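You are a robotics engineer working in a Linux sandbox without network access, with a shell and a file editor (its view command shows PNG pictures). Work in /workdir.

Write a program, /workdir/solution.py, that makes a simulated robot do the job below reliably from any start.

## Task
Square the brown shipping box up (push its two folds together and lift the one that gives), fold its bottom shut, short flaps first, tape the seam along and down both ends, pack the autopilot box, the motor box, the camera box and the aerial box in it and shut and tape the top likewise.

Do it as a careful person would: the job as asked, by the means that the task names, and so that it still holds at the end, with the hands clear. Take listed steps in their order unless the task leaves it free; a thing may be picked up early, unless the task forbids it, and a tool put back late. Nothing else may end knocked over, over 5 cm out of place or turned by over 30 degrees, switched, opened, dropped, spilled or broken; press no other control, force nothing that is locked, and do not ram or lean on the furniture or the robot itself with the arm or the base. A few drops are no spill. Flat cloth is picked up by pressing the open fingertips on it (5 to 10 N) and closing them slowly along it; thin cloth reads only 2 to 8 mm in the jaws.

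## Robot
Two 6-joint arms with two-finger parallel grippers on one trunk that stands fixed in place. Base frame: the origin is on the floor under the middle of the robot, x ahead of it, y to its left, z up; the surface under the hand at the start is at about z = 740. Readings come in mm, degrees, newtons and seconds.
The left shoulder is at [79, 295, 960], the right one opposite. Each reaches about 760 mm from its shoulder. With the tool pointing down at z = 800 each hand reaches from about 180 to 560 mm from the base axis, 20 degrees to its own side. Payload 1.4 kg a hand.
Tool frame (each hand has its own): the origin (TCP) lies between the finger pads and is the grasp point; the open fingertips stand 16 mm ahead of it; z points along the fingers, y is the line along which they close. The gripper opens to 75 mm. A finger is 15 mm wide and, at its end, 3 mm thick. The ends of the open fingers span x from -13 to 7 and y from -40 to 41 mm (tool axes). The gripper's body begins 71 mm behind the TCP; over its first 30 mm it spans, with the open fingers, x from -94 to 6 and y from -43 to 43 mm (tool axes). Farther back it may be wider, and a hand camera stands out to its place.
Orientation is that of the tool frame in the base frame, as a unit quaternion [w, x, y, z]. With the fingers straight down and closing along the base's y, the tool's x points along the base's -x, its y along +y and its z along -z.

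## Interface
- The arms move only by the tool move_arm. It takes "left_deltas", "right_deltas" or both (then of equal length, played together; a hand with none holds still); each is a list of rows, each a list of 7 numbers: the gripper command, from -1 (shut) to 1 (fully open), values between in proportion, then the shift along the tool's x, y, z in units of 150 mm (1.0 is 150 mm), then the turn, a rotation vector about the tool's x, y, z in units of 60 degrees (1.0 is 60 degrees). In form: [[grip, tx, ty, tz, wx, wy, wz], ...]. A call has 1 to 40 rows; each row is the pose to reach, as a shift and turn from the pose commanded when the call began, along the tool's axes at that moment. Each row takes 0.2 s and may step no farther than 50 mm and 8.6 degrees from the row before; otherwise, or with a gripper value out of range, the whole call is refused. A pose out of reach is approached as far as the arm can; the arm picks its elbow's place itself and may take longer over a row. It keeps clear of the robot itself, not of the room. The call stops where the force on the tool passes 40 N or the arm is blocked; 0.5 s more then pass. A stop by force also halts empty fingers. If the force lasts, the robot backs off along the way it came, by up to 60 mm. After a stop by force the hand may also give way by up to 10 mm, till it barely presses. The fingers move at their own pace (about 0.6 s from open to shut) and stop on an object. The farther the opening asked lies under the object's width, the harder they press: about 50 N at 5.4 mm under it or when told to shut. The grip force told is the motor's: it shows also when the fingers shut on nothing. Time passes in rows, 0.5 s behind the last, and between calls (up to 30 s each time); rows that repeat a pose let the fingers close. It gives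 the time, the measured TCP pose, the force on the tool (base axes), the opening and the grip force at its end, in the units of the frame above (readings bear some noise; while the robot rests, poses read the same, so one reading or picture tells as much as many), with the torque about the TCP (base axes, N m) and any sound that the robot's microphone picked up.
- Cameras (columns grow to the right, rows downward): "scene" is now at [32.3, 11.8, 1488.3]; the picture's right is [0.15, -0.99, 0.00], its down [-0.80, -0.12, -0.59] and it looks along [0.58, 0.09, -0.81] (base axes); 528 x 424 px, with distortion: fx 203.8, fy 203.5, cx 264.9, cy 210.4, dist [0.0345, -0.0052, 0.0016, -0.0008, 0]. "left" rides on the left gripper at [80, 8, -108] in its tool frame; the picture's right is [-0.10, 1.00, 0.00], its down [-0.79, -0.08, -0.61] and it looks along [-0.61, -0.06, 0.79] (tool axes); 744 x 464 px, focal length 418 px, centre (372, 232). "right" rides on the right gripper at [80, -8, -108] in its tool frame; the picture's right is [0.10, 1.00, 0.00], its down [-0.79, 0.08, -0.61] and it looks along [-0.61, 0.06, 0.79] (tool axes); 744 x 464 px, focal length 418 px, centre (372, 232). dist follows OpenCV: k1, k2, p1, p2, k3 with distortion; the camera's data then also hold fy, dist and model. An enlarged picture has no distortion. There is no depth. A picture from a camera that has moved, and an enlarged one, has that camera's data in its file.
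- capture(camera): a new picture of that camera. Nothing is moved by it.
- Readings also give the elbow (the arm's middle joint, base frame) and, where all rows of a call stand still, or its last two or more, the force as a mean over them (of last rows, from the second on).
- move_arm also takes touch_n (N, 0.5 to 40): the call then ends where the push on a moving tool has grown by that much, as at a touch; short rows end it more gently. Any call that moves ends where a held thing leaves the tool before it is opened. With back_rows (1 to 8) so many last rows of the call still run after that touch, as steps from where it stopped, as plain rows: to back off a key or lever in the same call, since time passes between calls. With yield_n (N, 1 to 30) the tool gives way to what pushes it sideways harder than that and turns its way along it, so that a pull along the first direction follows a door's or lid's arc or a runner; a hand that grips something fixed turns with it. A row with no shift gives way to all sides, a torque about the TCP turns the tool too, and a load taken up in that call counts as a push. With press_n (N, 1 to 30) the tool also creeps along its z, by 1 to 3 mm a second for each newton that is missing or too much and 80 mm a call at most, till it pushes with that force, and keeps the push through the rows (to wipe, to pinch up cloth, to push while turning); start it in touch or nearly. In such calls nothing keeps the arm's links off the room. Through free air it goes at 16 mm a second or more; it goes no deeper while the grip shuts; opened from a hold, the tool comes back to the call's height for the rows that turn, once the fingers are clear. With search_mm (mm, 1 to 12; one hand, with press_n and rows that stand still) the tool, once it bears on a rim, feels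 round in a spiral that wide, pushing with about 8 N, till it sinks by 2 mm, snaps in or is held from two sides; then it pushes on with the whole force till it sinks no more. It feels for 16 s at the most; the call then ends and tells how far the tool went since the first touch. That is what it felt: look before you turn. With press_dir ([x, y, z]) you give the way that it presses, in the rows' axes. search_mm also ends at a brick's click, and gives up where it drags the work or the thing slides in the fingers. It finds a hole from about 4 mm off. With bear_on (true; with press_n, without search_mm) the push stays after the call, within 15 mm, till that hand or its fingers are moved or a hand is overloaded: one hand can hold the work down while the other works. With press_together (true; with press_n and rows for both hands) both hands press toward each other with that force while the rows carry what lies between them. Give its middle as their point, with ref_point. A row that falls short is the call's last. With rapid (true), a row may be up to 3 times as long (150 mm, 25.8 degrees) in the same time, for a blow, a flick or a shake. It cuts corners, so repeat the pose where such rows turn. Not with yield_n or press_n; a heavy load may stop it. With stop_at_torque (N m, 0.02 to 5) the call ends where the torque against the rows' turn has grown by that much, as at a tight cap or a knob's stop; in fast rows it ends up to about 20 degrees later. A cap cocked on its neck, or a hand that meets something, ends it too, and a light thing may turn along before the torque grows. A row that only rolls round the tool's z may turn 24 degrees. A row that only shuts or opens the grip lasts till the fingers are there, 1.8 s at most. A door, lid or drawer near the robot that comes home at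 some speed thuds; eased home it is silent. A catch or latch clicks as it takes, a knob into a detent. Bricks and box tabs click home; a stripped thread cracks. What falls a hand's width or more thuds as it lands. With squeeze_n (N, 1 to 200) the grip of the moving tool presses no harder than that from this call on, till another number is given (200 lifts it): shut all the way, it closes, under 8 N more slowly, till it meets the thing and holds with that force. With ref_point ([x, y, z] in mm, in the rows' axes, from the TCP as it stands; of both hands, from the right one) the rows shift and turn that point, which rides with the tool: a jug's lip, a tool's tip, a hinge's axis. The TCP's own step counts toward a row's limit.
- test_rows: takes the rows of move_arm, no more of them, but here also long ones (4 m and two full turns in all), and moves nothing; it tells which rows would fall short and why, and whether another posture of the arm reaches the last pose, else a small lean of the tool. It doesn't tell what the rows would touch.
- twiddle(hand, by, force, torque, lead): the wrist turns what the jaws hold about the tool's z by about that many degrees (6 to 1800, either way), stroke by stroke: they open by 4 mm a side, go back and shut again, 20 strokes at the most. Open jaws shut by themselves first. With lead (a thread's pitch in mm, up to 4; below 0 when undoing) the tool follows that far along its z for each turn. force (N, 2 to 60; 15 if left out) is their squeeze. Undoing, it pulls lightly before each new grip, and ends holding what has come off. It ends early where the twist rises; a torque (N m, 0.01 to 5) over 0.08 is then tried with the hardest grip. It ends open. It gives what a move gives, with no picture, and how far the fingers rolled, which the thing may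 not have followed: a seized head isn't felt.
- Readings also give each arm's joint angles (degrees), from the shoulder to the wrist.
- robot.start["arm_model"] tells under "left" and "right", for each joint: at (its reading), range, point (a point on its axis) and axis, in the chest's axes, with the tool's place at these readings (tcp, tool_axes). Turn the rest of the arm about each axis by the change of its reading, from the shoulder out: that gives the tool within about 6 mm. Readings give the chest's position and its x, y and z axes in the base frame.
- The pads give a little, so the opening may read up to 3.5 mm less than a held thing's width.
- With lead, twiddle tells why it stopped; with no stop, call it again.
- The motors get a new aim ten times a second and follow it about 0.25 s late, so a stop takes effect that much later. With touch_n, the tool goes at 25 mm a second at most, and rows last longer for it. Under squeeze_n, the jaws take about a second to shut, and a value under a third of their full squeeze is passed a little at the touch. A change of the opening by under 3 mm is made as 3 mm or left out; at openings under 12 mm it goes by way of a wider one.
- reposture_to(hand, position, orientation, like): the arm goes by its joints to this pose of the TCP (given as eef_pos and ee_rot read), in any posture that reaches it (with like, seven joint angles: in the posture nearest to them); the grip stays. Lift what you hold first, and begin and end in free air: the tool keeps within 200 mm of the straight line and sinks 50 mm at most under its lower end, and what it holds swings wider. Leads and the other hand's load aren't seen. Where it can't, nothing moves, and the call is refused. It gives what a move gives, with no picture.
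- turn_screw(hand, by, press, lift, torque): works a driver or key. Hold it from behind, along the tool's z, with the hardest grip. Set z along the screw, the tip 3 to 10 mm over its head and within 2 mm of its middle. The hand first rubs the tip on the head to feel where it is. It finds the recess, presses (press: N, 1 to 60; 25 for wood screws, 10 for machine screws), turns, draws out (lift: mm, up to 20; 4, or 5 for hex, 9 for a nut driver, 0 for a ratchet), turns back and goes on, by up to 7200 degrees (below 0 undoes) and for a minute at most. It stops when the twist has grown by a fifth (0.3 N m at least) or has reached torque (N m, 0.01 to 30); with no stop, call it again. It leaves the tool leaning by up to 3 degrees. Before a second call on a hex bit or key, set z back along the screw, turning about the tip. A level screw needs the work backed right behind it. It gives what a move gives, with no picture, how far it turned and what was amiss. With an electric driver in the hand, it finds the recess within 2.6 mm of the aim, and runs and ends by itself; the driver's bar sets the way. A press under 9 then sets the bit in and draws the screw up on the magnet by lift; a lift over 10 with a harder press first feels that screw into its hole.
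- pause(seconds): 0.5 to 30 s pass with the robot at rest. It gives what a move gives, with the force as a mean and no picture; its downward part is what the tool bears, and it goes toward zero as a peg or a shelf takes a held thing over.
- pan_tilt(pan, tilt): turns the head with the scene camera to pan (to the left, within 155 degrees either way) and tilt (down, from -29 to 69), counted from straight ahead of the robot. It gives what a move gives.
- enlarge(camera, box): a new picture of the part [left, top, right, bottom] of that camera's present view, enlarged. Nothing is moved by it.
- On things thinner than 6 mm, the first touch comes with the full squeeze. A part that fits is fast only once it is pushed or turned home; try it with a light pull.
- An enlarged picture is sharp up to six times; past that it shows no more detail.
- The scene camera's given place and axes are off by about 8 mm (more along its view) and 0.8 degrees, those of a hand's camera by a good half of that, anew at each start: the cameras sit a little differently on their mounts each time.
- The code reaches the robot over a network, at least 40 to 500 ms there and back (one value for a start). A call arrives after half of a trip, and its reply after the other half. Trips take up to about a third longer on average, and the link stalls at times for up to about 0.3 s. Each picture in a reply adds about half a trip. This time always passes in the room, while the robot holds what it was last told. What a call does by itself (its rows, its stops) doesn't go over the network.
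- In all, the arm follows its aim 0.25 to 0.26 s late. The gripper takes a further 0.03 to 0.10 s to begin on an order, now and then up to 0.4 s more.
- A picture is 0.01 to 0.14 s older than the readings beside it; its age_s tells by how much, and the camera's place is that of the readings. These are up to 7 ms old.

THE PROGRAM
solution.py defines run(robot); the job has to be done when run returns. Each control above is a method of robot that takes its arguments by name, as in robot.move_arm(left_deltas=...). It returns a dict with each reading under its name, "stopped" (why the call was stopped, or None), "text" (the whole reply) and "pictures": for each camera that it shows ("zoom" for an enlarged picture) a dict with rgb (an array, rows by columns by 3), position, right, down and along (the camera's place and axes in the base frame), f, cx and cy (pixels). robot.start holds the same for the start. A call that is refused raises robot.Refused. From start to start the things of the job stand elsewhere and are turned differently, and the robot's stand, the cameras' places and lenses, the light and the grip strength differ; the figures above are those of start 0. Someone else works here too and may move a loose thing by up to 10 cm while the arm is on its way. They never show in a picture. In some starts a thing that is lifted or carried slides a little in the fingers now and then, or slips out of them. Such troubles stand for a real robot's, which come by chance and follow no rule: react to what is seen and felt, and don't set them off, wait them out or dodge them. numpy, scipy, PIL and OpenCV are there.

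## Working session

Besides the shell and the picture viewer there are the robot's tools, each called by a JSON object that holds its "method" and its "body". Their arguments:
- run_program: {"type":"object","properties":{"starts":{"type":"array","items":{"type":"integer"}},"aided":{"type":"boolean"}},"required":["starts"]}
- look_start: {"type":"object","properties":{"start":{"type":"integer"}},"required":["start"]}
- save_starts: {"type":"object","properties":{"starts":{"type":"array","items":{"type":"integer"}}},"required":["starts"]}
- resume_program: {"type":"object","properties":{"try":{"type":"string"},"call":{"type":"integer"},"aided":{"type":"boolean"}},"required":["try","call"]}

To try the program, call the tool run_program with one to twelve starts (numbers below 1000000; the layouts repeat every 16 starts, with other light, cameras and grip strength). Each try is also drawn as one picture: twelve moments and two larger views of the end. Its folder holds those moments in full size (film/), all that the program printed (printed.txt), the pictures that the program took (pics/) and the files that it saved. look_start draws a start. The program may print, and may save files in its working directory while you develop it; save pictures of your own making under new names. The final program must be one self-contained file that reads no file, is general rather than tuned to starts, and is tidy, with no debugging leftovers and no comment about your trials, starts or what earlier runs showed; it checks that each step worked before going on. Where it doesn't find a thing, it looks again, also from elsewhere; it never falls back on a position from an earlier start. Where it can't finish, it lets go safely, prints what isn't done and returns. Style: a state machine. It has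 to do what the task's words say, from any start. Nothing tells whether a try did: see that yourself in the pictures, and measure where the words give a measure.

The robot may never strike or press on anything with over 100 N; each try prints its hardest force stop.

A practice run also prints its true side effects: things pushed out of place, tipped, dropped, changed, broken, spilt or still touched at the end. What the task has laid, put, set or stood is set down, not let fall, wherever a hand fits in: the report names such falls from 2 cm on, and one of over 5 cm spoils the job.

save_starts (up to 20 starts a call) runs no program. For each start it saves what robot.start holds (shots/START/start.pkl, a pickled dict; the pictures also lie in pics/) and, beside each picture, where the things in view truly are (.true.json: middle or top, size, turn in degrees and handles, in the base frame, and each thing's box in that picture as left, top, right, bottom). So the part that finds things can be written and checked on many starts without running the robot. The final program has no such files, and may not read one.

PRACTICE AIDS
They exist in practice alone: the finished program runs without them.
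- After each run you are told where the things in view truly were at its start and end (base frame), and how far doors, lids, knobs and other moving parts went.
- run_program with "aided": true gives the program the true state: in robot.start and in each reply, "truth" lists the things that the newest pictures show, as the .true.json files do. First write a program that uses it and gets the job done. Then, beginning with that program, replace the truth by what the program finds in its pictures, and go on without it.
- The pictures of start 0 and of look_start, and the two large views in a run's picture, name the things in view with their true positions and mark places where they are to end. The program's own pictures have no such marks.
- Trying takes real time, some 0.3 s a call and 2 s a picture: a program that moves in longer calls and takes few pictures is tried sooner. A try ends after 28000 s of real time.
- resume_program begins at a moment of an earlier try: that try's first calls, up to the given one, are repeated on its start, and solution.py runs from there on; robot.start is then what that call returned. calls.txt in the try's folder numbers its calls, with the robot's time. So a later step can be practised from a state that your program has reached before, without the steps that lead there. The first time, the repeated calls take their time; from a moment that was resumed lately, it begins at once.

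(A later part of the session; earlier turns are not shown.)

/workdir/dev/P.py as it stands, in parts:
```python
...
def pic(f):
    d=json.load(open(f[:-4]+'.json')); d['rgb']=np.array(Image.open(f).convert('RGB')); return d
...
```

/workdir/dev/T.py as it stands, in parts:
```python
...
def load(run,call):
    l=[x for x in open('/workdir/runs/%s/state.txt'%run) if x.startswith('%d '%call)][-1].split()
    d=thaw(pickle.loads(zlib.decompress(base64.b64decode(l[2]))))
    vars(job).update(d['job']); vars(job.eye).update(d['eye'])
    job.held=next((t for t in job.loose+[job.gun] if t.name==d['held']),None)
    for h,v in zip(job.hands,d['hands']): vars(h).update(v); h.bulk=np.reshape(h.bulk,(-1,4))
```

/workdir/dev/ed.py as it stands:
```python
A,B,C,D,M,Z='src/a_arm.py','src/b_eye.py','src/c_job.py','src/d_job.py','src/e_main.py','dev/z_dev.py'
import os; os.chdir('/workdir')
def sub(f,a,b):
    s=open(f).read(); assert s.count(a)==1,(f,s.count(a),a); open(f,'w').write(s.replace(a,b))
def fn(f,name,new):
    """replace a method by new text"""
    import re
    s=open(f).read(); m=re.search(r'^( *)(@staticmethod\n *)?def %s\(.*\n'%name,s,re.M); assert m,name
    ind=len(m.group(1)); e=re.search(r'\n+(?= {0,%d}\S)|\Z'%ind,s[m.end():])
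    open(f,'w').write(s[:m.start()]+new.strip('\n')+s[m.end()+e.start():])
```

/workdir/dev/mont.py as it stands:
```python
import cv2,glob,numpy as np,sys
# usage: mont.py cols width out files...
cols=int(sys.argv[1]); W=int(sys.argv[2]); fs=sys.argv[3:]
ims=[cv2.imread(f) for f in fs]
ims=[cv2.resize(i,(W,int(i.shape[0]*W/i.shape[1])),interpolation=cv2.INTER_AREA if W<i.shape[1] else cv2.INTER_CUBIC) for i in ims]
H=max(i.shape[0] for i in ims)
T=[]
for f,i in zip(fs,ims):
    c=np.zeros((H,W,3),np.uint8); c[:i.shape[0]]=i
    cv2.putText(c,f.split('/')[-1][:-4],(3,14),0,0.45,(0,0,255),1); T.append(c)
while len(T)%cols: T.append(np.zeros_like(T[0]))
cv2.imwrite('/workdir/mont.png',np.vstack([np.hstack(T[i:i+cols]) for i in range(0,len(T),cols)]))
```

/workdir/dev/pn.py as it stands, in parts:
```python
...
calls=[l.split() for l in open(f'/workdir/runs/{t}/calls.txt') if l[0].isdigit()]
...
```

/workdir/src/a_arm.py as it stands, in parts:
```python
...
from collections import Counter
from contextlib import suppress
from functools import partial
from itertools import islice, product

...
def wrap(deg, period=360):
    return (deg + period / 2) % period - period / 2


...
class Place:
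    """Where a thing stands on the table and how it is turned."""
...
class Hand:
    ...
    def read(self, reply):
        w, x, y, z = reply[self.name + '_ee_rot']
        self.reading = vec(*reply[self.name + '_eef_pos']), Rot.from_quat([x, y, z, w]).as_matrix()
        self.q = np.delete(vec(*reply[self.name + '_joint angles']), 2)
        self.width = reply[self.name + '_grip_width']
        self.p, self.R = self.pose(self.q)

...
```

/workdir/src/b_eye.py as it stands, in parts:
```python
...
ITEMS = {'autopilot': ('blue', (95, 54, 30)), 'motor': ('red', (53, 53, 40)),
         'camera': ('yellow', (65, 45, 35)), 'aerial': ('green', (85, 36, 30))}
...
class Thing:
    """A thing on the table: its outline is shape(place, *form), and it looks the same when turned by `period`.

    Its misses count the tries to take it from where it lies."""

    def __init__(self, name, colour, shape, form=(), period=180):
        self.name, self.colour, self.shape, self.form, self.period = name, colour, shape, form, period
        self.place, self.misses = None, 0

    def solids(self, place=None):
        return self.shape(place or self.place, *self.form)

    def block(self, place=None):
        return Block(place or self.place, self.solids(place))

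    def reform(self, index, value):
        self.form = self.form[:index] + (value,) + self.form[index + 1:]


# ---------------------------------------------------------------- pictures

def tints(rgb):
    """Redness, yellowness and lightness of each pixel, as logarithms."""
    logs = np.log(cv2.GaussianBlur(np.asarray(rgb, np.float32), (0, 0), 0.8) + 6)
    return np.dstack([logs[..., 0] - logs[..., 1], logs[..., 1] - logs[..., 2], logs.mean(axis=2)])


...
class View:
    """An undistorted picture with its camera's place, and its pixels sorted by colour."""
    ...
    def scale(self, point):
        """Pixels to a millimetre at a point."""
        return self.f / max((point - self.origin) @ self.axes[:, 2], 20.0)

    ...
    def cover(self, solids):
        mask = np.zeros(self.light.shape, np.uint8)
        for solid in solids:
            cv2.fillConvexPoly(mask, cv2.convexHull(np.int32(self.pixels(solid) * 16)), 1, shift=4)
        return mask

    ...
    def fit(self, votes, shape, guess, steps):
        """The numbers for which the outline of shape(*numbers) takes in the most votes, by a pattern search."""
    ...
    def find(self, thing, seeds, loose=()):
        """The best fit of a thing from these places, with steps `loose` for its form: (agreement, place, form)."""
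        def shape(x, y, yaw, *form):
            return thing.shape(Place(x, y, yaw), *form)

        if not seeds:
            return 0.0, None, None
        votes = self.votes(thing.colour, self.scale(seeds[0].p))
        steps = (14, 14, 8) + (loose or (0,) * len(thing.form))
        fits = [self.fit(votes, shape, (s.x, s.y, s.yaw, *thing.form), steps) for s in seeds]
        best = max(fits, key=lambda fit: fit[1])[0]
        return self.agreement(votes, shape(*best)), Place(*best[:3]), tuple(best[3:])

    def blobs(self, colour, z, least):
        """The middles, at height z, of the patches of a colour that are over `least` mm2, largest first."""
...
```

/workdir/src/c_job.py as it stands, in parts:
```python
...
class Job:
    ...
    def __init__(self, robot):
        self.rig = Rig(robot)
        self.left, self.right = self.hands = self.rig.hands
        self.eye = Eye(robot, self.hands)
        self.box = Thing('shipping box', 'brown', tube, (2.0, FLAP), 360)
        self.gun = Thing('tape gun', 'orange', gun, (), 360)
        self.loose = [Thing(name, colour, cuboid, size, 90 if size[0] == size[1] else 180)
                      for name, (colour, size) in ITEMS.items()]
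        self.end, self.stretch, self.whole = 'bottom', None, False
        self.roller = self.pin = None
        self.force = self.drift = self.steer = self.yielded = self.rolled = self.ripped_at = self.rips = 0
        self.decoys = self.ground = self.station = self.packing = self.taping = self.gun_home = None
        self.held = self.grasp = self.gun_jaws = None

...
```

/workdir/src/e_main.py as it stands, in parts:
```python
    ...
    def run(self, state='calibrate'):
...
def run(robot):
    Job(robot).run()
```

View /workdir/runs/091_start208/film.png

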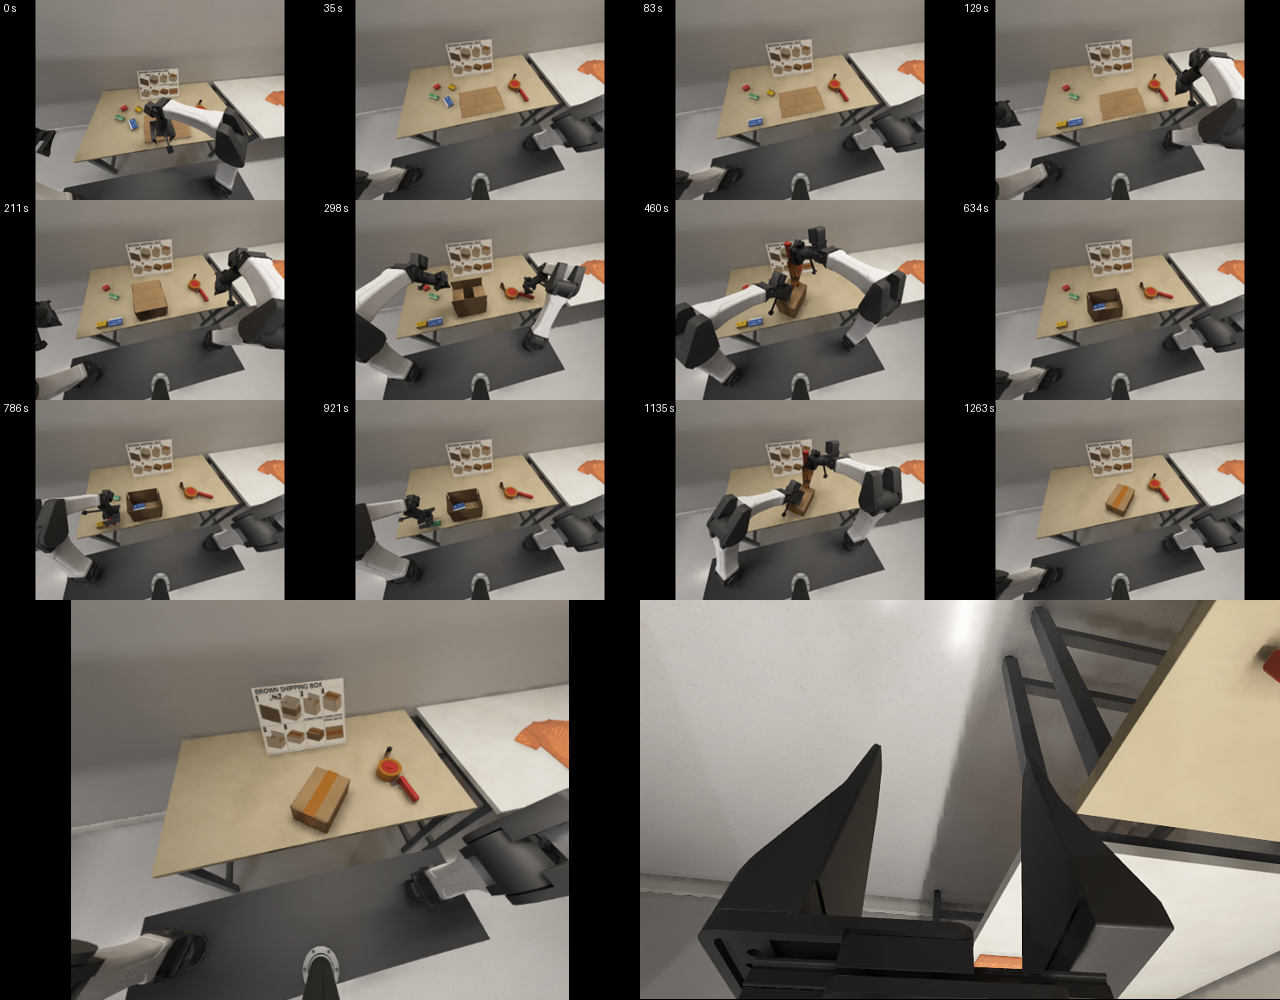

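```bash
cd /workdir && fs=""; for s in 203 205 206 207 208 212; do f=$(ls runs/091_start$s/pics/*zoom*.png | sort -V | tail -1); fs="$fs $f"; done; echo $fs; python3 dev/mont.py 3 500 $fs; cat dev/tp.py | head -40; head -5 runs/091_start208/calls.txt; grep -c . runs/091_start208/calls.txt
```

```text
runs/091_start203/pics/806_zoom.png runs/091_start205/pics/746_zoom.png runs/091_start206/pics/743_zoom.png runs/091_start207/pics/697_zoom.png runs/091_start208/pics/833_zoom.png runs/091_start212/pics/745_zoom.png
import glob,re,sys
for f in sorted(glob.glob('/workdir/runs/%s*/log.txt'%sys.argv[1])):
    st=None; cur=[]; tag=f.split('/')[-2][4:]
    for l in open(f):
        m=re.match(r'== (\w+)',l)
        if m:
            st=m[1]
            if st=='tape': cur=['W']; d=None
            elif st=='tape_seam': cur.append('| S')
            elif st=='tape_end': cur.append('| N')
            elif cur and st not in('check_tape',): print(tag,' '.join(cur)); cur=[]
        elif cur:
            m=re.search(r'roll #\d+ s(-?\d+).* d(-?\d+)[+-]\d+ y(-?\d+) F.*?(!.*)?$',l)
            if m and m[2]!=d: d=m[2]; cur.append('d'+d)
            if m and m[4]: cur.append(m[1]+('X' if 'snap' in m[4] else ''))
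            elif 'snap' in l and '!' in l: cur.append('X')
            if m: y=m[3]
            if ' near ' in l: cur.append('y'+y)
            if 'gun in tool' in l: cur.append(re.search(r'centre (\[.*?\]) handle (\[.*?\])',l).expand(r'\1\2'))
            if 'taped' in l: t=l.split()[1]; cur.append('ok' if set(t)<=set('789') else t)
    if cur: print(tag,' '.join(cur))
1 1.2 s pan_tilt
2 1.4 s capture
3 1.7 s capture
4 5.5 s move_arm
5 5.7 s enlarge
773
```

View /workdir/mont.png

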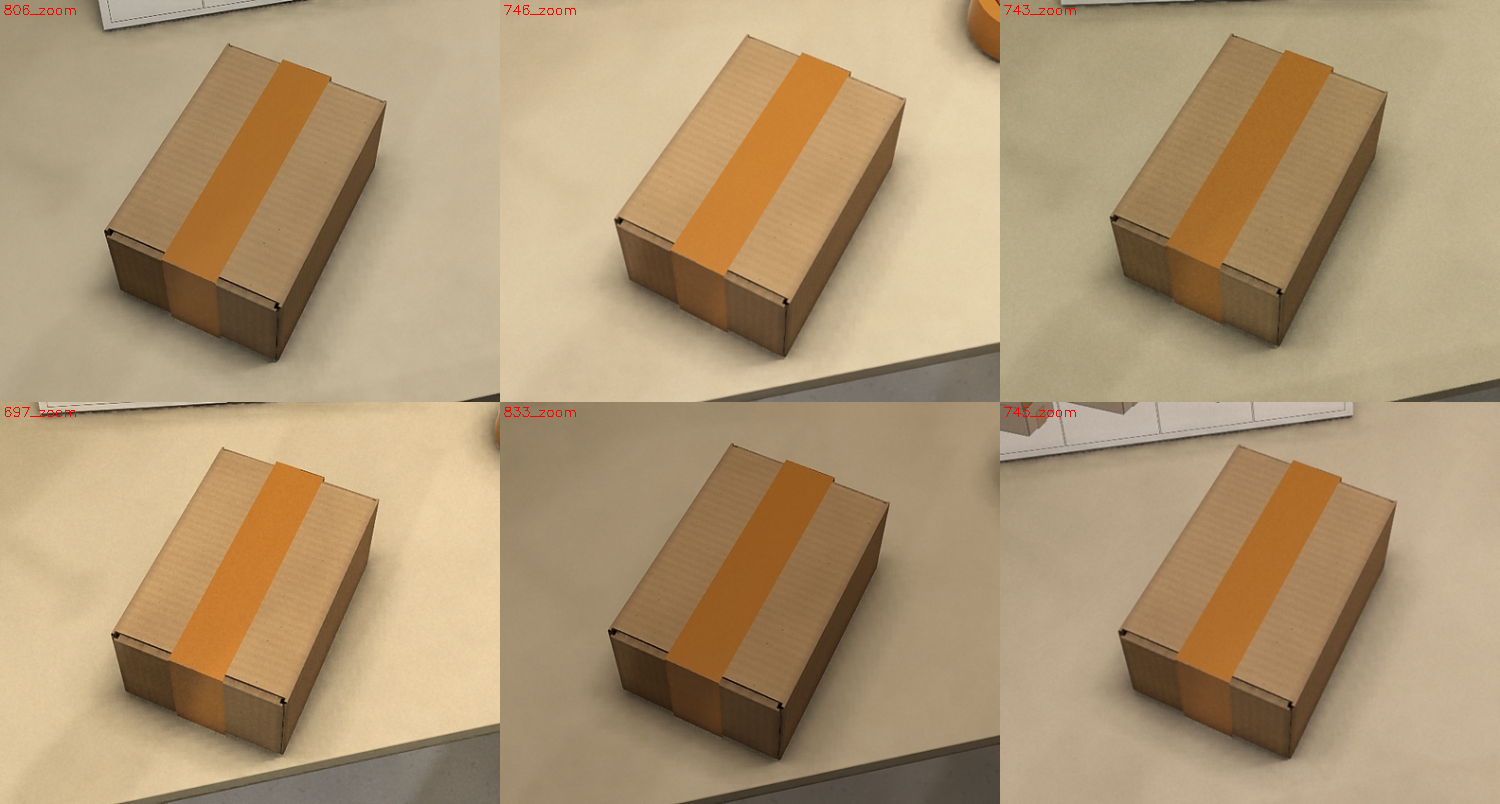

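```bash
cd /workdir && python3 dev/tp.py 090; python3 dev/tp.py 086 | cut -c1-220
```

```text
start26 W d-5 d3 d11 3 d22 12 38 | S -5 10 32 47 68 85 103 125 141 160 178 199 | N -3 25 y1 [49 11 0][-44 -10 -5] X ok
start26 W d-5 d3 d11 6 d22 35 | S -1 14 34 49 70 88 108 123 143 163 185 199 | N -3 6 y-7 [49 12 -2][-44 -8 -7] X ok
start32 W d-5 1 d2 11 | S 0 12 32 50 67 88 106 123 143 163 182 203 | N -3 5 23 y-1 [47 12 -2][-46 -8 0] X ok
start33 W d-5 -1 d2 11 32 | S 0 19 38 59 72 90 109 131 146 166 186 207 | N 0 4 23 y-5 [49 13 -3][-45 -5 0] X ok
start33 W d-5 d3 d11 0 d22 | S -3 14 30 49 71 87 106 127 144 167 184 200 | N 1 3 23 y-8 [48 15 1][-45 -3 -4] X ok
start34 W d-5 d3 d11 d-13 d19 d-21 9 d-32 34 | S 2 15 35 56 77 93 129 149 168 188 203 | N -1 10 29 y-4 [50 11 -15][-42 -6 1] X ok
start34 W d-5 d3 d11 6 d22 14 39 | S -4 33 49 70 86 108 124 147 165 184 205 | N -5 3 22 y-11 [57 12 1][-37 -4 -3] X ok
start37 W d-5 d3 7 d14 10 32 | S 1 17 35 55 73 90 109 129 151 168 186 203 | N 0 6 25 y-7 [52 12 -1][-41 -7 -7] X ok
start37 W d-5 d3 d11 0 d22 10 36 | S 2 14 32 53 69 92 106 130 147 168 190 206 | N -1 5 26 y-12 [53 14 0][-40 -5 -6] X ok
start41 W d-5 d3 d11 5 d22 11 35 | S -1 18 35 56 73 93 111 126 146 165 186 201 | N -3 28 y-4 [48 11 1][-45 -6 -4] X ok
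start41 W d-5 d3 d11 2 d22 9 30 | S 2 15 36 51 70 88 107 128 142 167 186 202 | N -1 6 26 y-9 [50 13 1][-44 -4 -5] X ok
start32 W d-5 d3 d11 3 d22 35 | S -2 11 33 48 70 86 105 123 145 162 182 203 | N d30 d38 d14 d46 d6 d54
start32 W
start34 W
start36 W d-5 d3 6 d14 12 35 | S -1 19 36 53 73 91 109 126 146 169 184 205 | N -1 5 23 y-3 [44 10 2][-50 -7 -1] X ok
start36 W d-5 d3 d11 0 d22 14 32 | S 2 16 36 51 71 88 108 125 144 168 187 206 | N 1 3 26 y-9 [45 13 3][-49 -4 -2] X ok
start38 W d-5 d3 d11 2 d22 13 30 | S -2 13 36 56 71 90 109 125 144 168 185 205 | N -5 25 y-1 [46 12 2][-47 -5 -3] X ok
start38 W d-5 d3 d11 1 d22 | S 0 11 31 50 66 126 141 164 183 201 | N 1 5 y-6 [52 15 4][-42 -3 1] X ok
start41 W d-5 d3 d11 3 d22 | S -1 13 34 49 69 86 104 125 146 164 179 198 | N d30 d38 d14 d46 d6
start41 W d-5 d3 d11 1 d22 32 | S 0 18 37 52 71 88 107 127 147 163 181 200 | N d30 d38 d14 d46
start41 W d-5 d3 d11 3 d22 14 33 | S -2 18 35 54 75 87 107 127 146 161 182 202 | N d30 d38 d14 d46
start41 W d-5 d3 d11 d-13 d19 4 d30 32 | S -1 21 34 55 74 92 111 127 148 164 d38 d46 d22 194 d11 203 | N 0 7 27 y-2 [45 10 6][-48 -6 -1] X ok
start43 W d-5 d3 -1 d14 15 35 | S -6 16 32 54 69 106 149 171 187 205 | N d22 d30 d6 -2 d-5 3 23 y8 [58 11 -3][-35 -8 -4] X ok
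start43 W d-5 d3 d11 2 d22 12 37 | S -4 10 29 51 71 88 110 124 148 165 184 203 | N d30 d38 d14 2 d3 23 y-7 [56 14 -2][-37 -4 -4] X ok
```

```bash
cd /workdir && awk '/== tape #/{n++} n==2' runs/090_start33/log.txt | head -24 | cut -c1-170; echo; awk '/== tape_end #/{n++} n==1' runs/090_start26/log.txt | head -22 | cut -c1-170
```

```text
== tape #570 t980
 .take_gun:1596 #571 t984 R[465 -484 811] e[0 0 -1] r0 F[-4 3 1] w60 
 see #572 tape NO [0.85] (481 -429 57) err(1 -3 3) 
 .take_gun:1598 #573 t986 R[474 -473 753] e[1 0 0] r0 F[0 -1 2] w60 
 .take_gun:1601 #574 t988 R[472 -471 752] e[0 2 -1] r0 F[0 -1 2] w22 
 .take_gun:1608 #575 t990 R[475 -472 795] e[2 1 2] r1 F[0 0 -5] w22 
 .tape:1753 #577 t1000 R[491 -213 909] e[6 2 6] r2 F[0 -1 -4] w22 
 .land:1709 #578 t1001 R[492 -212 886] e[7 2 6] r2 F[0 -1 -2] w22 
 roll #581 s1 e [-1 -1 0] d-5+0 y0 F [0 -1 1] tape
 roll #582 s1 e [-1 -1 0] d-5+0 y0 F [-4 -2 2] tape
 roll #583 s1 e [-1 -2 -1] d-5+0 y0 F [-1 -1 5] tape
 .tape:1755 #585 t1010 R[573 -215 880] e[1 -2 4] r1 F[-4 1 -7] w22 
 .land:1709 #586 t1011 R[566 -209 800] e[-3 0 0] r1 F[0 -1 -1] w22 
 roll #588 s-2 e [-3 0 -2] d-5+0 y0 F [5 1 -4] tape
 roll #589 s-1 e [-2 0 -1] d-5+0 y3 F [9 2 -4] tape
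 roll #590 s-1 e [-5 0 -1] d-5+0 y5 F [12 1 -3] tape
 roll #591 s-1 e [-1 0 -1] d-5+0 y10 F [12 1 -4] tape
 roll #593 s0 e [1 2 0] d3+0 y11 F [9 1 -4] seek
 roll #595 s0 e [0 0 -1] d11+0 y11 F [12 3 -6] !rip seek
 roll #597 s0 e [0 1 -1] d22+0 y11 F [11 1 -6] seek
 roll #600 s14 e [1 0 -2] d220 y12 F [9 0 -7] !rip 
 roll #604 s31 e [0 0 -5] d220 y12 F [9 0 -7] !rip 
 .tape:1761 #605 t1042 R[572 -181 878] e[-1 -2 -2] r0 F[4 0 -4] w22 
== tape_seam #605 t1042

== tape_end #345 t495
 .tape_end:1780 #346 t497 R[350 25 907] e[2 -6 1] r1 F[0 0 -3] w22 
 .tape_end:1782 #347 t500 L[451 -7 950] e[-2 0 1] r0 F[0 0 1] w0 
 .tape_end:1785 #350 t503 L[454 -9 919] e[1 -3 0] r1 F[4 -1 9] w0 
 .land:1709 #351 t504 L[453 -9 919] e[0 -3 1] r1 F[3 0 9] w0 R[351 25 907] e[3 -6 2] r1 F[0 -1 -3] w22 
 roll #354 s-3 e [-2 1 3] d22+0 y0 F [-3 2 -3] !rip tape_end
 roll #355 s-3 e [1 1 3] d22+0 y-2 F [-4 1 -5] tape_end
 roll #356 s-4 e [1 0 4] d22+0 y0 F [-9 3 -3] tape_end
 roll #358 s4 e [0 1 6] d220 y1 F [-8 0 -1] !rip 
 roll #363 s25 e [0 5 10] d22-2 y1 F [-9 4 -3] !rip 
 snap #364 near back_b=90 front_b=90 leftW=88 left_b=91 right_b=90 {'centre': [413.0, -117.0, 866.0], 'yaw': -34.0, 'tilt': 90}
 gun in tool: centre [49 11 0] handle [-44 -10 -5] w 21.8 Fg None
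 .tape_end:1792 #365 t516 L[453 -9 917] e[0 -2 -1] r1 F[-1 0 11] w0 R[365 20 882] e[1 4 4] r1 F[-4 2 -7] w22 
 .tape_end:1792 #366 t516 L[453 -9 917] e[0 -2 -1] r1 F[0 -1 11] w0 R[365 22 883] e[1 5 6] r2 F[-4 2 -7] w22 !snap 
 .tape_end:1793 #367 t518 L[454 -10 919] e[1 -3 1] r1 F[-3 0 7] w0 R[334 39 883] e[-4 5 0] r1 F[0 -1 -2] w22 
 .tape_end:1795 #368 t519 L[452 -10 948] e[-1 -3 -1] r1 F[-6 2 -2] w0 
 .withdraw:892 #369 t523 L[305 417 998] e[2 0 -1] r0 F[2 0 1] w0 
 .tape_end:1797 #370 t524 R[341 53 968] e[-1 7 4] r1 F[-1 0 -8] w22 
== check_tape #370 t524
 .leave_gun:1613 #372 t534 R[463 -479 799] e[1 -2 5] r1 F[-5 4 -2] w22 
 .leave_gun:1615 #374 t536 R[465 -478 756] e[3 0 2] r1 F[2 -1 -4] w22 
 .leave_gun:1618 #375 t539 R[453 -486 818] e[0 3 -4] r0 F[-1 2 -1] w60 
```

```bash
cd /workdir && sed -i 's/d(-?\\d+)\[+-\]\\d+ y/d(-?\\d+?)(?:[+-]\\d+|0) y/' dev/tp.py && python3 - <<'E'
import subprocess,re
for r in ('090','086'):
    for l in subprocess.run(['python3','dev/tp.py',r],capture_output=True,text=True).stdout.splitlines():
        if l.endswith('ok'):
            print(l.split()[0], [len([t for t in p.split('[')[0].split() if re.fullmatch(r'-?\d+X?',t)]) for p in l.split('|')], end='; ')
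E
echo; python3 - <<'E'
import re
L=[l.split() for l in open('/workdir/runs/091_start208/calls.txt')]
print(' '.join('%s:%s%s'%(l[0],l[1].split('.')[0],l[3][0]) for l in L if 620<float(l[1])<830))
E
cat dev/pn.py
```

```text
start26 [3, 12, 3]; start26 [3, 12, 3]; start32 [3, 12, 3]; start33 [3, 12, 3]; start33 [3, 12, 3]; start34 [2, 12, 3]; start34 [3, 12, 3]; start37 [3, 12, 3]; start37 [3, 12, 3]; start41 [3, 12, 3]; start41 [3, 12, 3]; start36 [3, 12, 3]; start36 [3, 12, 3]; start38 [3, 12, 3]; start38 [3, 12, 3]; start41 [3, 12, 3]; start43 [3, 12, 3]; start43 [3, 12, 2]; 
395:622m 396:623m 397:625m 398:629m 399:634m 400:634e 401:634e 402:639m 403:640m 404:640c 405:642m 406:645m 407:649m 408:650e 409:650e 410:655m 411:656m 412:656c 413:658m 414:659m 415:661m 416:665m 417:666e 418:666e 419:671m 420:672m 421:672c 422:673m 423:674m 424:675m 425:679m 426:680m 427:686m 428:687m 429:689m 430:695m 431:695e 432:695e 433:700m 434:701m 435:701c 436:703m 437:706m 438:707m 439:711m 440:711e 441:712m 442:713m 443:713e 444:716m 445:717m 446:719m 447:720m 448:723m 449:725m 450:728m 451:730m 452:731m 453:737m 454:737e 455:737e 456:742m 457:743m 458:743c 459:745m 460:748m 461:750m 462:753m 463:753e 464:754m 465:755m 466:755e 467:758m 468:759m 469:761m 470:762m 471:765m 472:767m 473:770m 474:772m 475:773m 476:778m 477:779e 478:779e 479:784m 480:785m 481:785c 482:787m 483:790m 484:791m 485:795m 486:795e 487:796m 488:797m 489:798m 490:798e 491:801m 492:801m 493:804m 494:805m 495:808m 496:809m 497:813m 498:814m 499:816m 500:821m 501:822e 502:822e 503:827m 504:827c 505:829m
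"""pn.py TRY CALL -> picture files taken at that call"""
import sys,glob,json,re
t,c=sys.argv[1],int(sys.argv[2])
calls=[l.split() for l in open(f'/workdir/runs/{t}/calls.txt') if l[0].isdigit()]
k=sum(1 for l in calls if int(l[0])<=c and l[3] in ('enlarge','capture'))
P=sorted(f for f in glob.glob(f'/workdir/runs/{t}/pics/*.png') if '/000_' not in f)
print(P[k-1])
```

```bash
cd /workdir && cat > dev/pn.py <<'E'
"""pn.py TRY CALL... -> picture files taken at these calls (pictures are numbered by call)"""
import sys,glob,json,re
t=sys.argv[1]
calls=[l.split() for l in open(f'/workdir/runs/{t}/calls.txt') if l[0].isdigit()]
P=sorted((f for f in glob.glob(f'/workdir/runs/{t}/pics/*.png') if '/000_' not in f), key=lambda f:int(f.split('/')[-1].split('_')[0]))
for c in sys.argv[2:]:
    k=sum(1 for l in calls if int(l[0])<=int(c) and l[3] in ('enlarge','capture'))
    print(P[k-1])
E
python3 dev/mont.py 4 380 $(python3 dev/pn.py 091_start208 432 435 440 443 455 458 463 466 478 481 490 502)
```

```text
(no output)
```

View /workdir/mont.png

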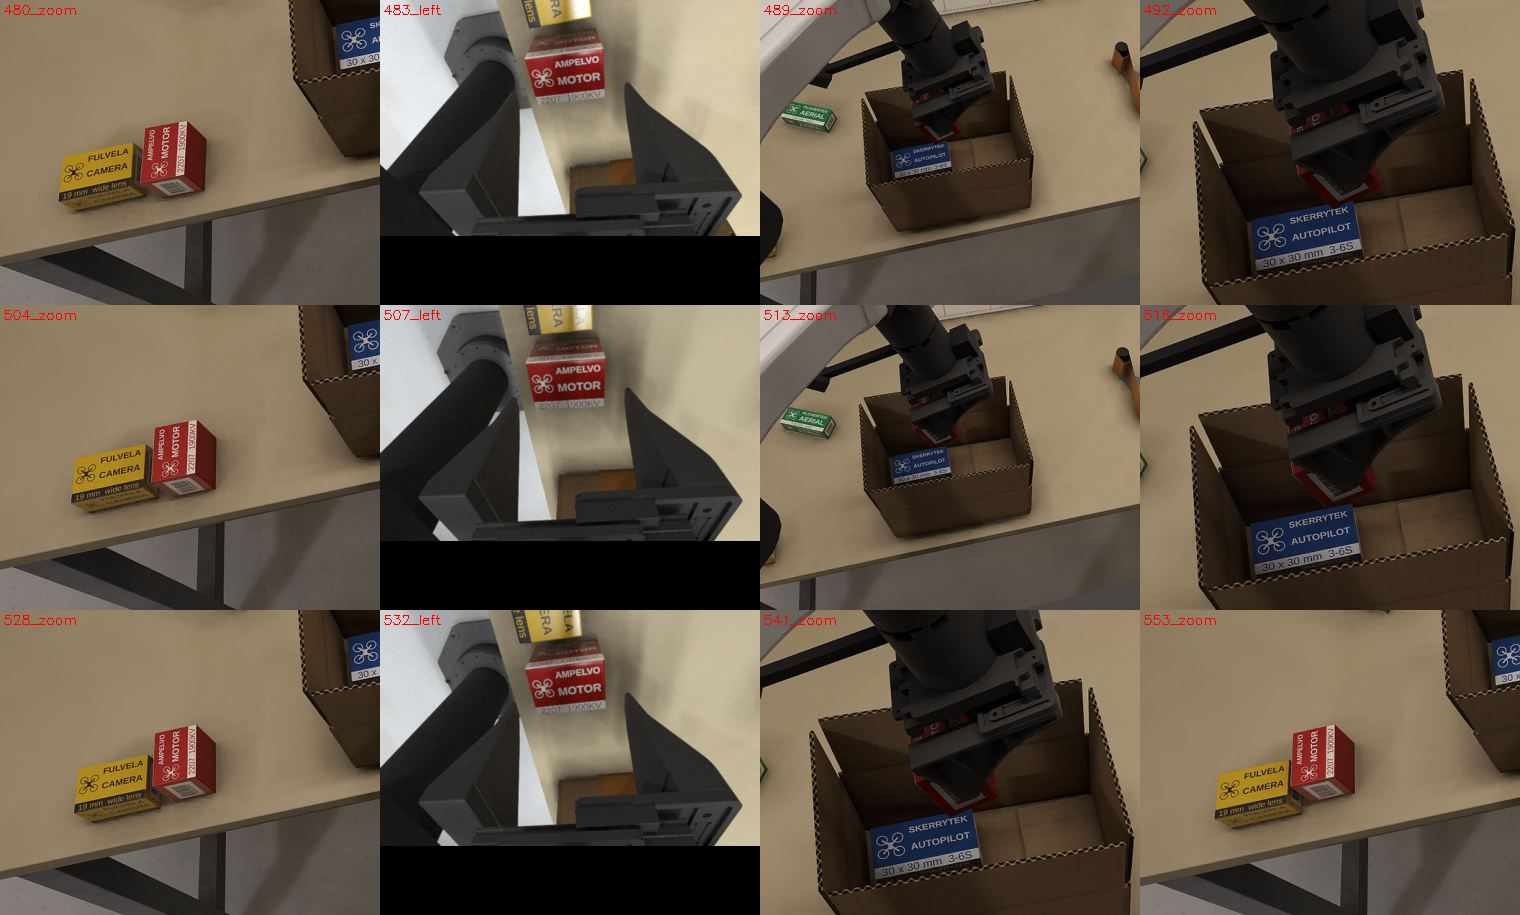

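```bash
cd /workdir && cat dev/T.py dev/P.py dev/S.py; awk '/== pack #4[3-9]|== pack #5/{n++} n>=1' runs/090_start32/log.txt | grep -n 'camera\|!!\|==\|thud' | cut -c1-150 | head -50
```

```text
exec(open('/workdir/dev/P.py').read())
import base64,zlib
_s=open('/workdir/dev/z_dev.py').read()
exec(_s[_s.index('def thaw'):_s.index('def dump')])
def load(run,call):
    l=[x for x in open('/workdir/runs/%s/state.txt'%run) if x.startswith('%d '%call)][-1].split()
    d=thaw(pickle.loads(zlib.decompress(base64.b64decode(l[2]))))
    vars(job).update(d['job']); vars(job.eye).update(d['eye'])
    job.held=next((t for t in job.loose+[job.gun] if t.name==d['held']),None)
    for h,v in zip(job.hands,d['hands']): vars(h).update(v); h.bulk=np.reshape(h.bulk,(-1,4))
exec(open('/workdir/dev/S.py').read())
from PIL import Image
np.set_printoptions(precision=1)
def pic(f):
    d=json.load(open(f[:-4]+'.json')); d['rgb']=np.array(Image.open(f).convert('RGB')); return d
def draw(v,d,solids,out='/workdir/mont.png'):
    im=d['rgb'].copy()
    for s in solids: cv2.polylines(im,[cv2.convexHull(np.int32(v.pixels(s)))],True,(255,0,255),1)
    Image.fromarray(im).save(out)
import glob,pickle,json
exec(''.join(open(f).read() for f in sorted(glob.glob('/workdir/src/*.py'))))
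np.set_printoptions(precision=0,suppress=True,linewidth=200)
class _R:
    start=pickle.load(open('/workdir/shots/3/start.pkl','rb'))
job=Job(_R()); L,R=job.hands
def lw(h,a): return '%s%s%.0f'%(h.name[0],h.joints(a.p,a.R),h.leeway(a))
1:== pack #438 t765
9:== pack #448 t788
12: see #451 camera ok [1.0] (349 371 -90) err(-2 6 0) 
14: hand #454 camera [0.95] vs scene (0 0 0) err(-2 6 0)
19:!! Trouble a move was stopped: stopped in row 5 (left hand): the held thing left the tool; the commanded pose is now the measured one [('pack', 184
20:== let_go #458 t810
23:== pack #460 t814
26: see #463 camera ok [0.89, 0.89] (394 425 -138) err(9 17 29) 
28: hand #465 camera [0.79] vs scene (-3 -5 -7) err(6 11 22)
32:!! Trouble the camera box was missed [('pack', 1835), ('pick', 1161)]
33:== let_go #468 t833
36:== pack #470 t836
39: see #473 camera ok [0.9] (396 433 -131) err(7 18 10) 
41: hand #476 camera [0.8] vs scene (-1 -7 -7) err(7 11 3)
45:!! Trouble the camera box was missed [('pack', 1835), ('pick', 1161)]
46:== let_go #479 t852
49:== pack #481 t856
52: see #484 camera ok [0.86] (396 436 -131) err(8 18 -71) 
54: hand #486 camera [0.75] vs scene (23 6 -11) err(31 24 -82)
58:!! Trouble the camera box was missed [('pack', 1832), ('shift', 1117), ('pick', 1161)]
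59:== let_go #490 t873
62:== pack #492 t876
65: see #495 camera ok [0.86] (396 435 -130) err(8 18 -14) 
67: hand #498 camera [0.91] vs scene (-5 -9 -7) err(2 9 -21)
71:!! Trouble the camera box was missed [('pack', 1832), ('shift', 1117), ('pick', 1161)]
72:== let_go #501 t893
75:== pack #503 t896
78: see #506 camera ok [0.86] (390 439 -130) err(7 18 -86) 
80: hand #508 camera [0.79] vs scene (15 2 -8) err(22 19 86)
84:!! Trouble the camera box was missed [('pack', 1832), ('shift', 1117), ('pick', 1161)]
85:== let_go #513 t914
88:== pack #515 t917
91: see #518 camera ok [0.86] (391 438 -130) err(6 19 13) 
93: hand #520 camera [0.79] vs scene (18 4 -12) err(24 22 84)
97:!! Trouble the camera box was missed [('pack', 1832), ('shift', 1117), ('pick', 1161)]
98:== let_go #525 t935
101:== pack #527 t938
104: see #530 camera ok [0.86] (391 438 -130) err(7 18 11) 
106: hand #532 camera [0.83] vs scene (7 -9 -16) err(14 9 -4)
113:== pack #540 t964
116: see #543 camera ok [0.88, 0.88] (355 293 52) err(6 13 57) 
118: hand #545 camera [0.74] vs scene (0 -4 9) err(6 10 66)
122:!! Trouble the camera box was missed [('pack', 1835), ('pick', 1161)]
123:== end #550 t985
```

```bash
cd /workdir && cat > /tmp/t1.py <<'E'
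exec(open('/workdir/dev/T.py').read())
import subprocess
def files(run,calls): return subprocess.run(['python3','/workdir/dev/pn.py',run]+[str(c) for c in calls],capture_output=True,text=True).stdout.split()
run='090_start32'; load(run,460)
item=job.loose[0]; print(item.name)
F=[(65,45,35),(65,35,45),(45,35,65)]
calls=[451,454,463,465,473,476,484,486,495,498,506,508,543,545]
fs=files(run,calls); print(' '.join(fs),file=open('/tmp/fs','w'))
for c,f in zip(calls,fs):
    d=pic(f); cam='left' if 'left' in f else 'scene'
    v=View(d,job.eye.tints[cam],*( (job.eye.shift,job.eye.twist) if cam=='scene' else ()))
    out=[]
    for form in F:
        item.form=form
        seeds=[Place(*s[:2],y) for s in v.blobs('yellow',760,150)[:1] for y in range(0,180,30)]
        a,p,_=v.find(item,seeds)
        votes=v.votes('yellow',v.scale(p.p)); m=v.cover(item.solids(p))
        out.append('%.2f %4.0f (%.0f %.0f %.0f)'%(a,(votes*m).sum()/v.scale(p.p)**2,p.x,p.y,wrap(p.yaw,180)))
    print(c,cam[0],' | '.join(out))
E
python3 /tmp/t1.py; python3 dev/mont.py 5 300 $(cut -d' ' -f3-12 /tmp/fs)
```

```text
camera
451 s 1.00 3801 (349 371 -90) | 0.91 3430 (348 367 -84) | 0.85 3224 (342 362 -87)
454 l 0.96 3335 (349 365 -87) | 0.88 2665 (351 376 -78) | 0.85 1925 (351 403 -82)
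463 s 0.89 3075 (393 425 40) | 0.88 3057 (390 421 30) | 0.99 3548 (385 415 15)
465 l 0.82 2964 (390 411 34) | 0.84 2990 (390 407 20) | 0.97 2973 (380 399 19)
473 s 0.90 2435 (395 432 50) | 0.96 2817 (392 430 44) | 0.99 2914 (387 423 39)
476 l 0.81 2869 (395 419 43) | 0.88 3131 (394 415 39) | 0.89 3002 (385 409 40)
484 s 0.86 2297 (397 436 49) | 0.98 2916 (392 432 47) | 1.00 2975 (386 425 46)
486 l 0.83 2886 (417 431 34) | 0.71 2740 (405 434 63) | 0.87 2659 (400 425 -36)
495 s 0.86 2369 (395 436 51) | 0.98 2971 (392 431 47) | 0.99 3033 (387 424 45)
498 l 0.93 2743 (392 419 46) | 0.79 2103 (393 419 36) | 0.92 2691 (389 413 47)
506 s 0.86 2299 (391 439 51) | 0.98 2922 (386 434 48) | 0.99 2988 (382 428 48)
508 l 0.82 3499 (403 433 47) | 0.74 3396 (400 433 59) | 0.82 2890 (384 418 54)
543 s 0.88 2507 (355 293 53) | 0.87 2458 (351 291 61) | 0.98 2954 (348 286 82)
545 l 0.81 3116 (357 282 37) | 0.85 2979 (355 277 27) | 0.97 3130 (344 275 79)
```

View /workdir/mont.png

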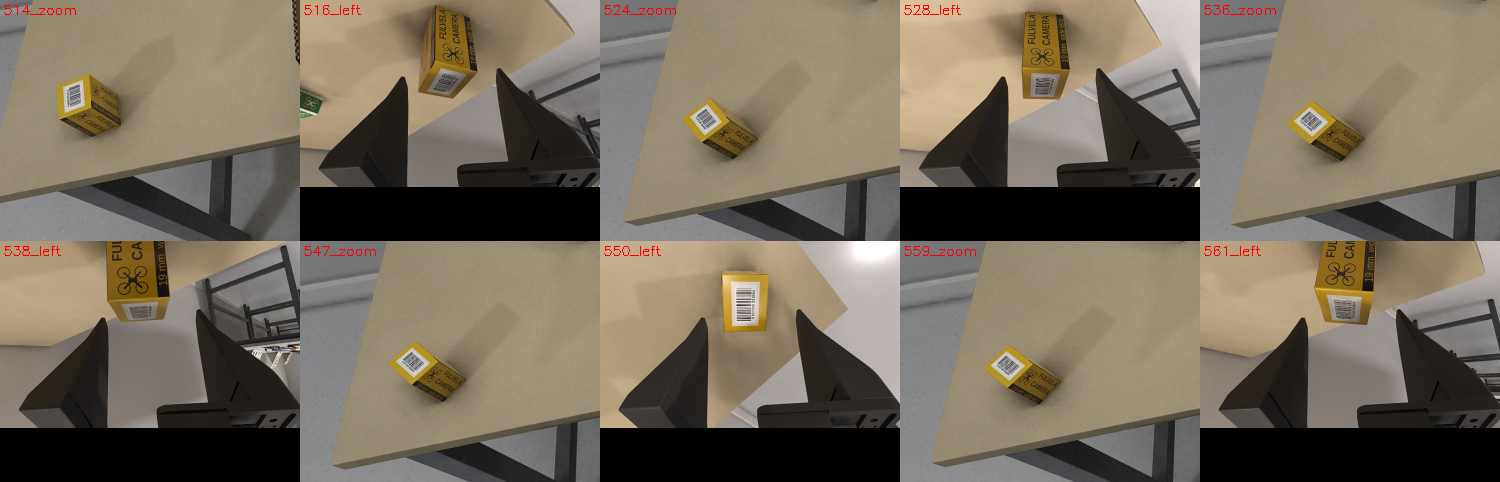

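```bash
cd /workdir && grep -oh '![a-z, ;0-9()]*' runs/08*/log.txt runs/090*/log.txt | sed 's/ *\(tape_end\|tape_seam\|tape\|seek\|land\|set_roller\) *$//' | sort | uniq -c | sort -rn | head; python3 - <<'E'
exec(open('/workdir/dev/ed.py').read())
sub(A,"from contextlib import suppress\n","from contextlib import suppress\nfrom copy import copy\n")
sub(B,'''    """A thing on the table: its outline is shape(place, *form), and it looks the same when turned by `period`.

    Its misses count the tries to take it from where it lies."""

    def __init__(self, name, colour, shape, form=(), period=180):
        self.name, self.colour, self.shape, self.form, self.period = name, colour, shape, form, period
        self.place, self.misses = None, 0
''','''    """A thing on the table: its outline is shape(place, *form), and it looks the same when turned by `period`.

    Its misses count the tries to take it from where it lies. Once it has been upset, it may have any of its `forms`."""

    def __init__(self, name, colour, shape, form=(), period=180, others=()):
        self.name, self.colour, self.shape, self.form, self.period = name, colour, shape, form, period
        self.forms, self.place, self.misses, self.upset = (form,) + others, None, 0, False

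    def tipped(self):
        return self.form != self.forms[0]
''')
sub(B,'''    def reform(self, index, value):
        self.form = self.form[:index] + (value,) + self.form[index + 1:]
''','''    def reform(self, index, value):
        self.form = self.form[:index] + (value,) + self.form[index + 1:]


def small_box(name):
    """A small box that lies flat. If it falls, it may come to stand on a side or an end."""
    colour, (length, width, height) = ITEMS[name]
    standing = {form for form in ((length, height, width), (width, height, length)) if form[2] > height + 8}
    return Thing(name, colour, cuboid, (length, width, height), 180, tuple(sorted(standing)))
''')
sub(B,'''        fits = [self.fit(votes, shape, (s.x, s.y, s.yaw, *thing.form), steps) for s in seeds]
''','''        forms = thing.forms if thing.upset else [thing.form]
        fits = [self.fit(votes, shape, (s.x, s.y, s.yaw, *form), steps) for s, form in product(seeds, forms)]
''')
sub(C,'''        self.loose = [Thing(name, colour, cuboid, size, 90 if size[0] == size[1] else 180)
                      for name, (colour, size) in ITEMS.items()]
''','''        self.loose = [small_box(name) for name in ITEMS]
''')
E
grep -n 'period' src/*.py | cut -c1-170
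```

```text
    582 !rip 
    117 !rip
    105 ! 
    105 !
     38 !snap 
      2 !thud 
      2 !rip, snap 
      1 !snap, rip
src/a_arm.py:61:def wrap(deg, period=360):
src/a_arm.py:62:    return (deg + period / 2) % period - period / 2
src/b_eye.py:40:    """A thing on the table: its outline is shape(place, *form), and it looks the same when turned by `period`.
src/b_eye.py:44:    def __init__(self, name, colour, shape, form=(), period=180, others=()):
src/b_eye.py:45:        self.name, self.colour, self.shape, self.form, self.period = name, colour, shape, form, period
src/c_job.py:141:        return [Place(*spot[:2], yaw).moved(*-middle[:2]) for spot in spots for yaw in range(0, thing.period, 45)]
src/c_job.py:152:        thing.place, thing.form = Place(place.x, place.y, last.yaw + wrap(place.yaw - last.yaw, thing.period)), form
src/c_job.py:157:        for least, seed in product((SURE, LIKELY), seeds[::thing.period // 45]):
src/c_job.py:291:        options = product(range(0, 360, item.period), (0, 15, -15, 30, 42, 50), (0, 8, -8, 16, -16))
src/c_job.py:298:        grasps = [Grasp(item, turn, tilt, 0, along) for turn in range(0, 360, item.period)]
src/c_job.py:326:            places += [spot.moved(0, 0, turn) for spot in islice(spots, count) for turn in range(0, 360, item.period)]
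```

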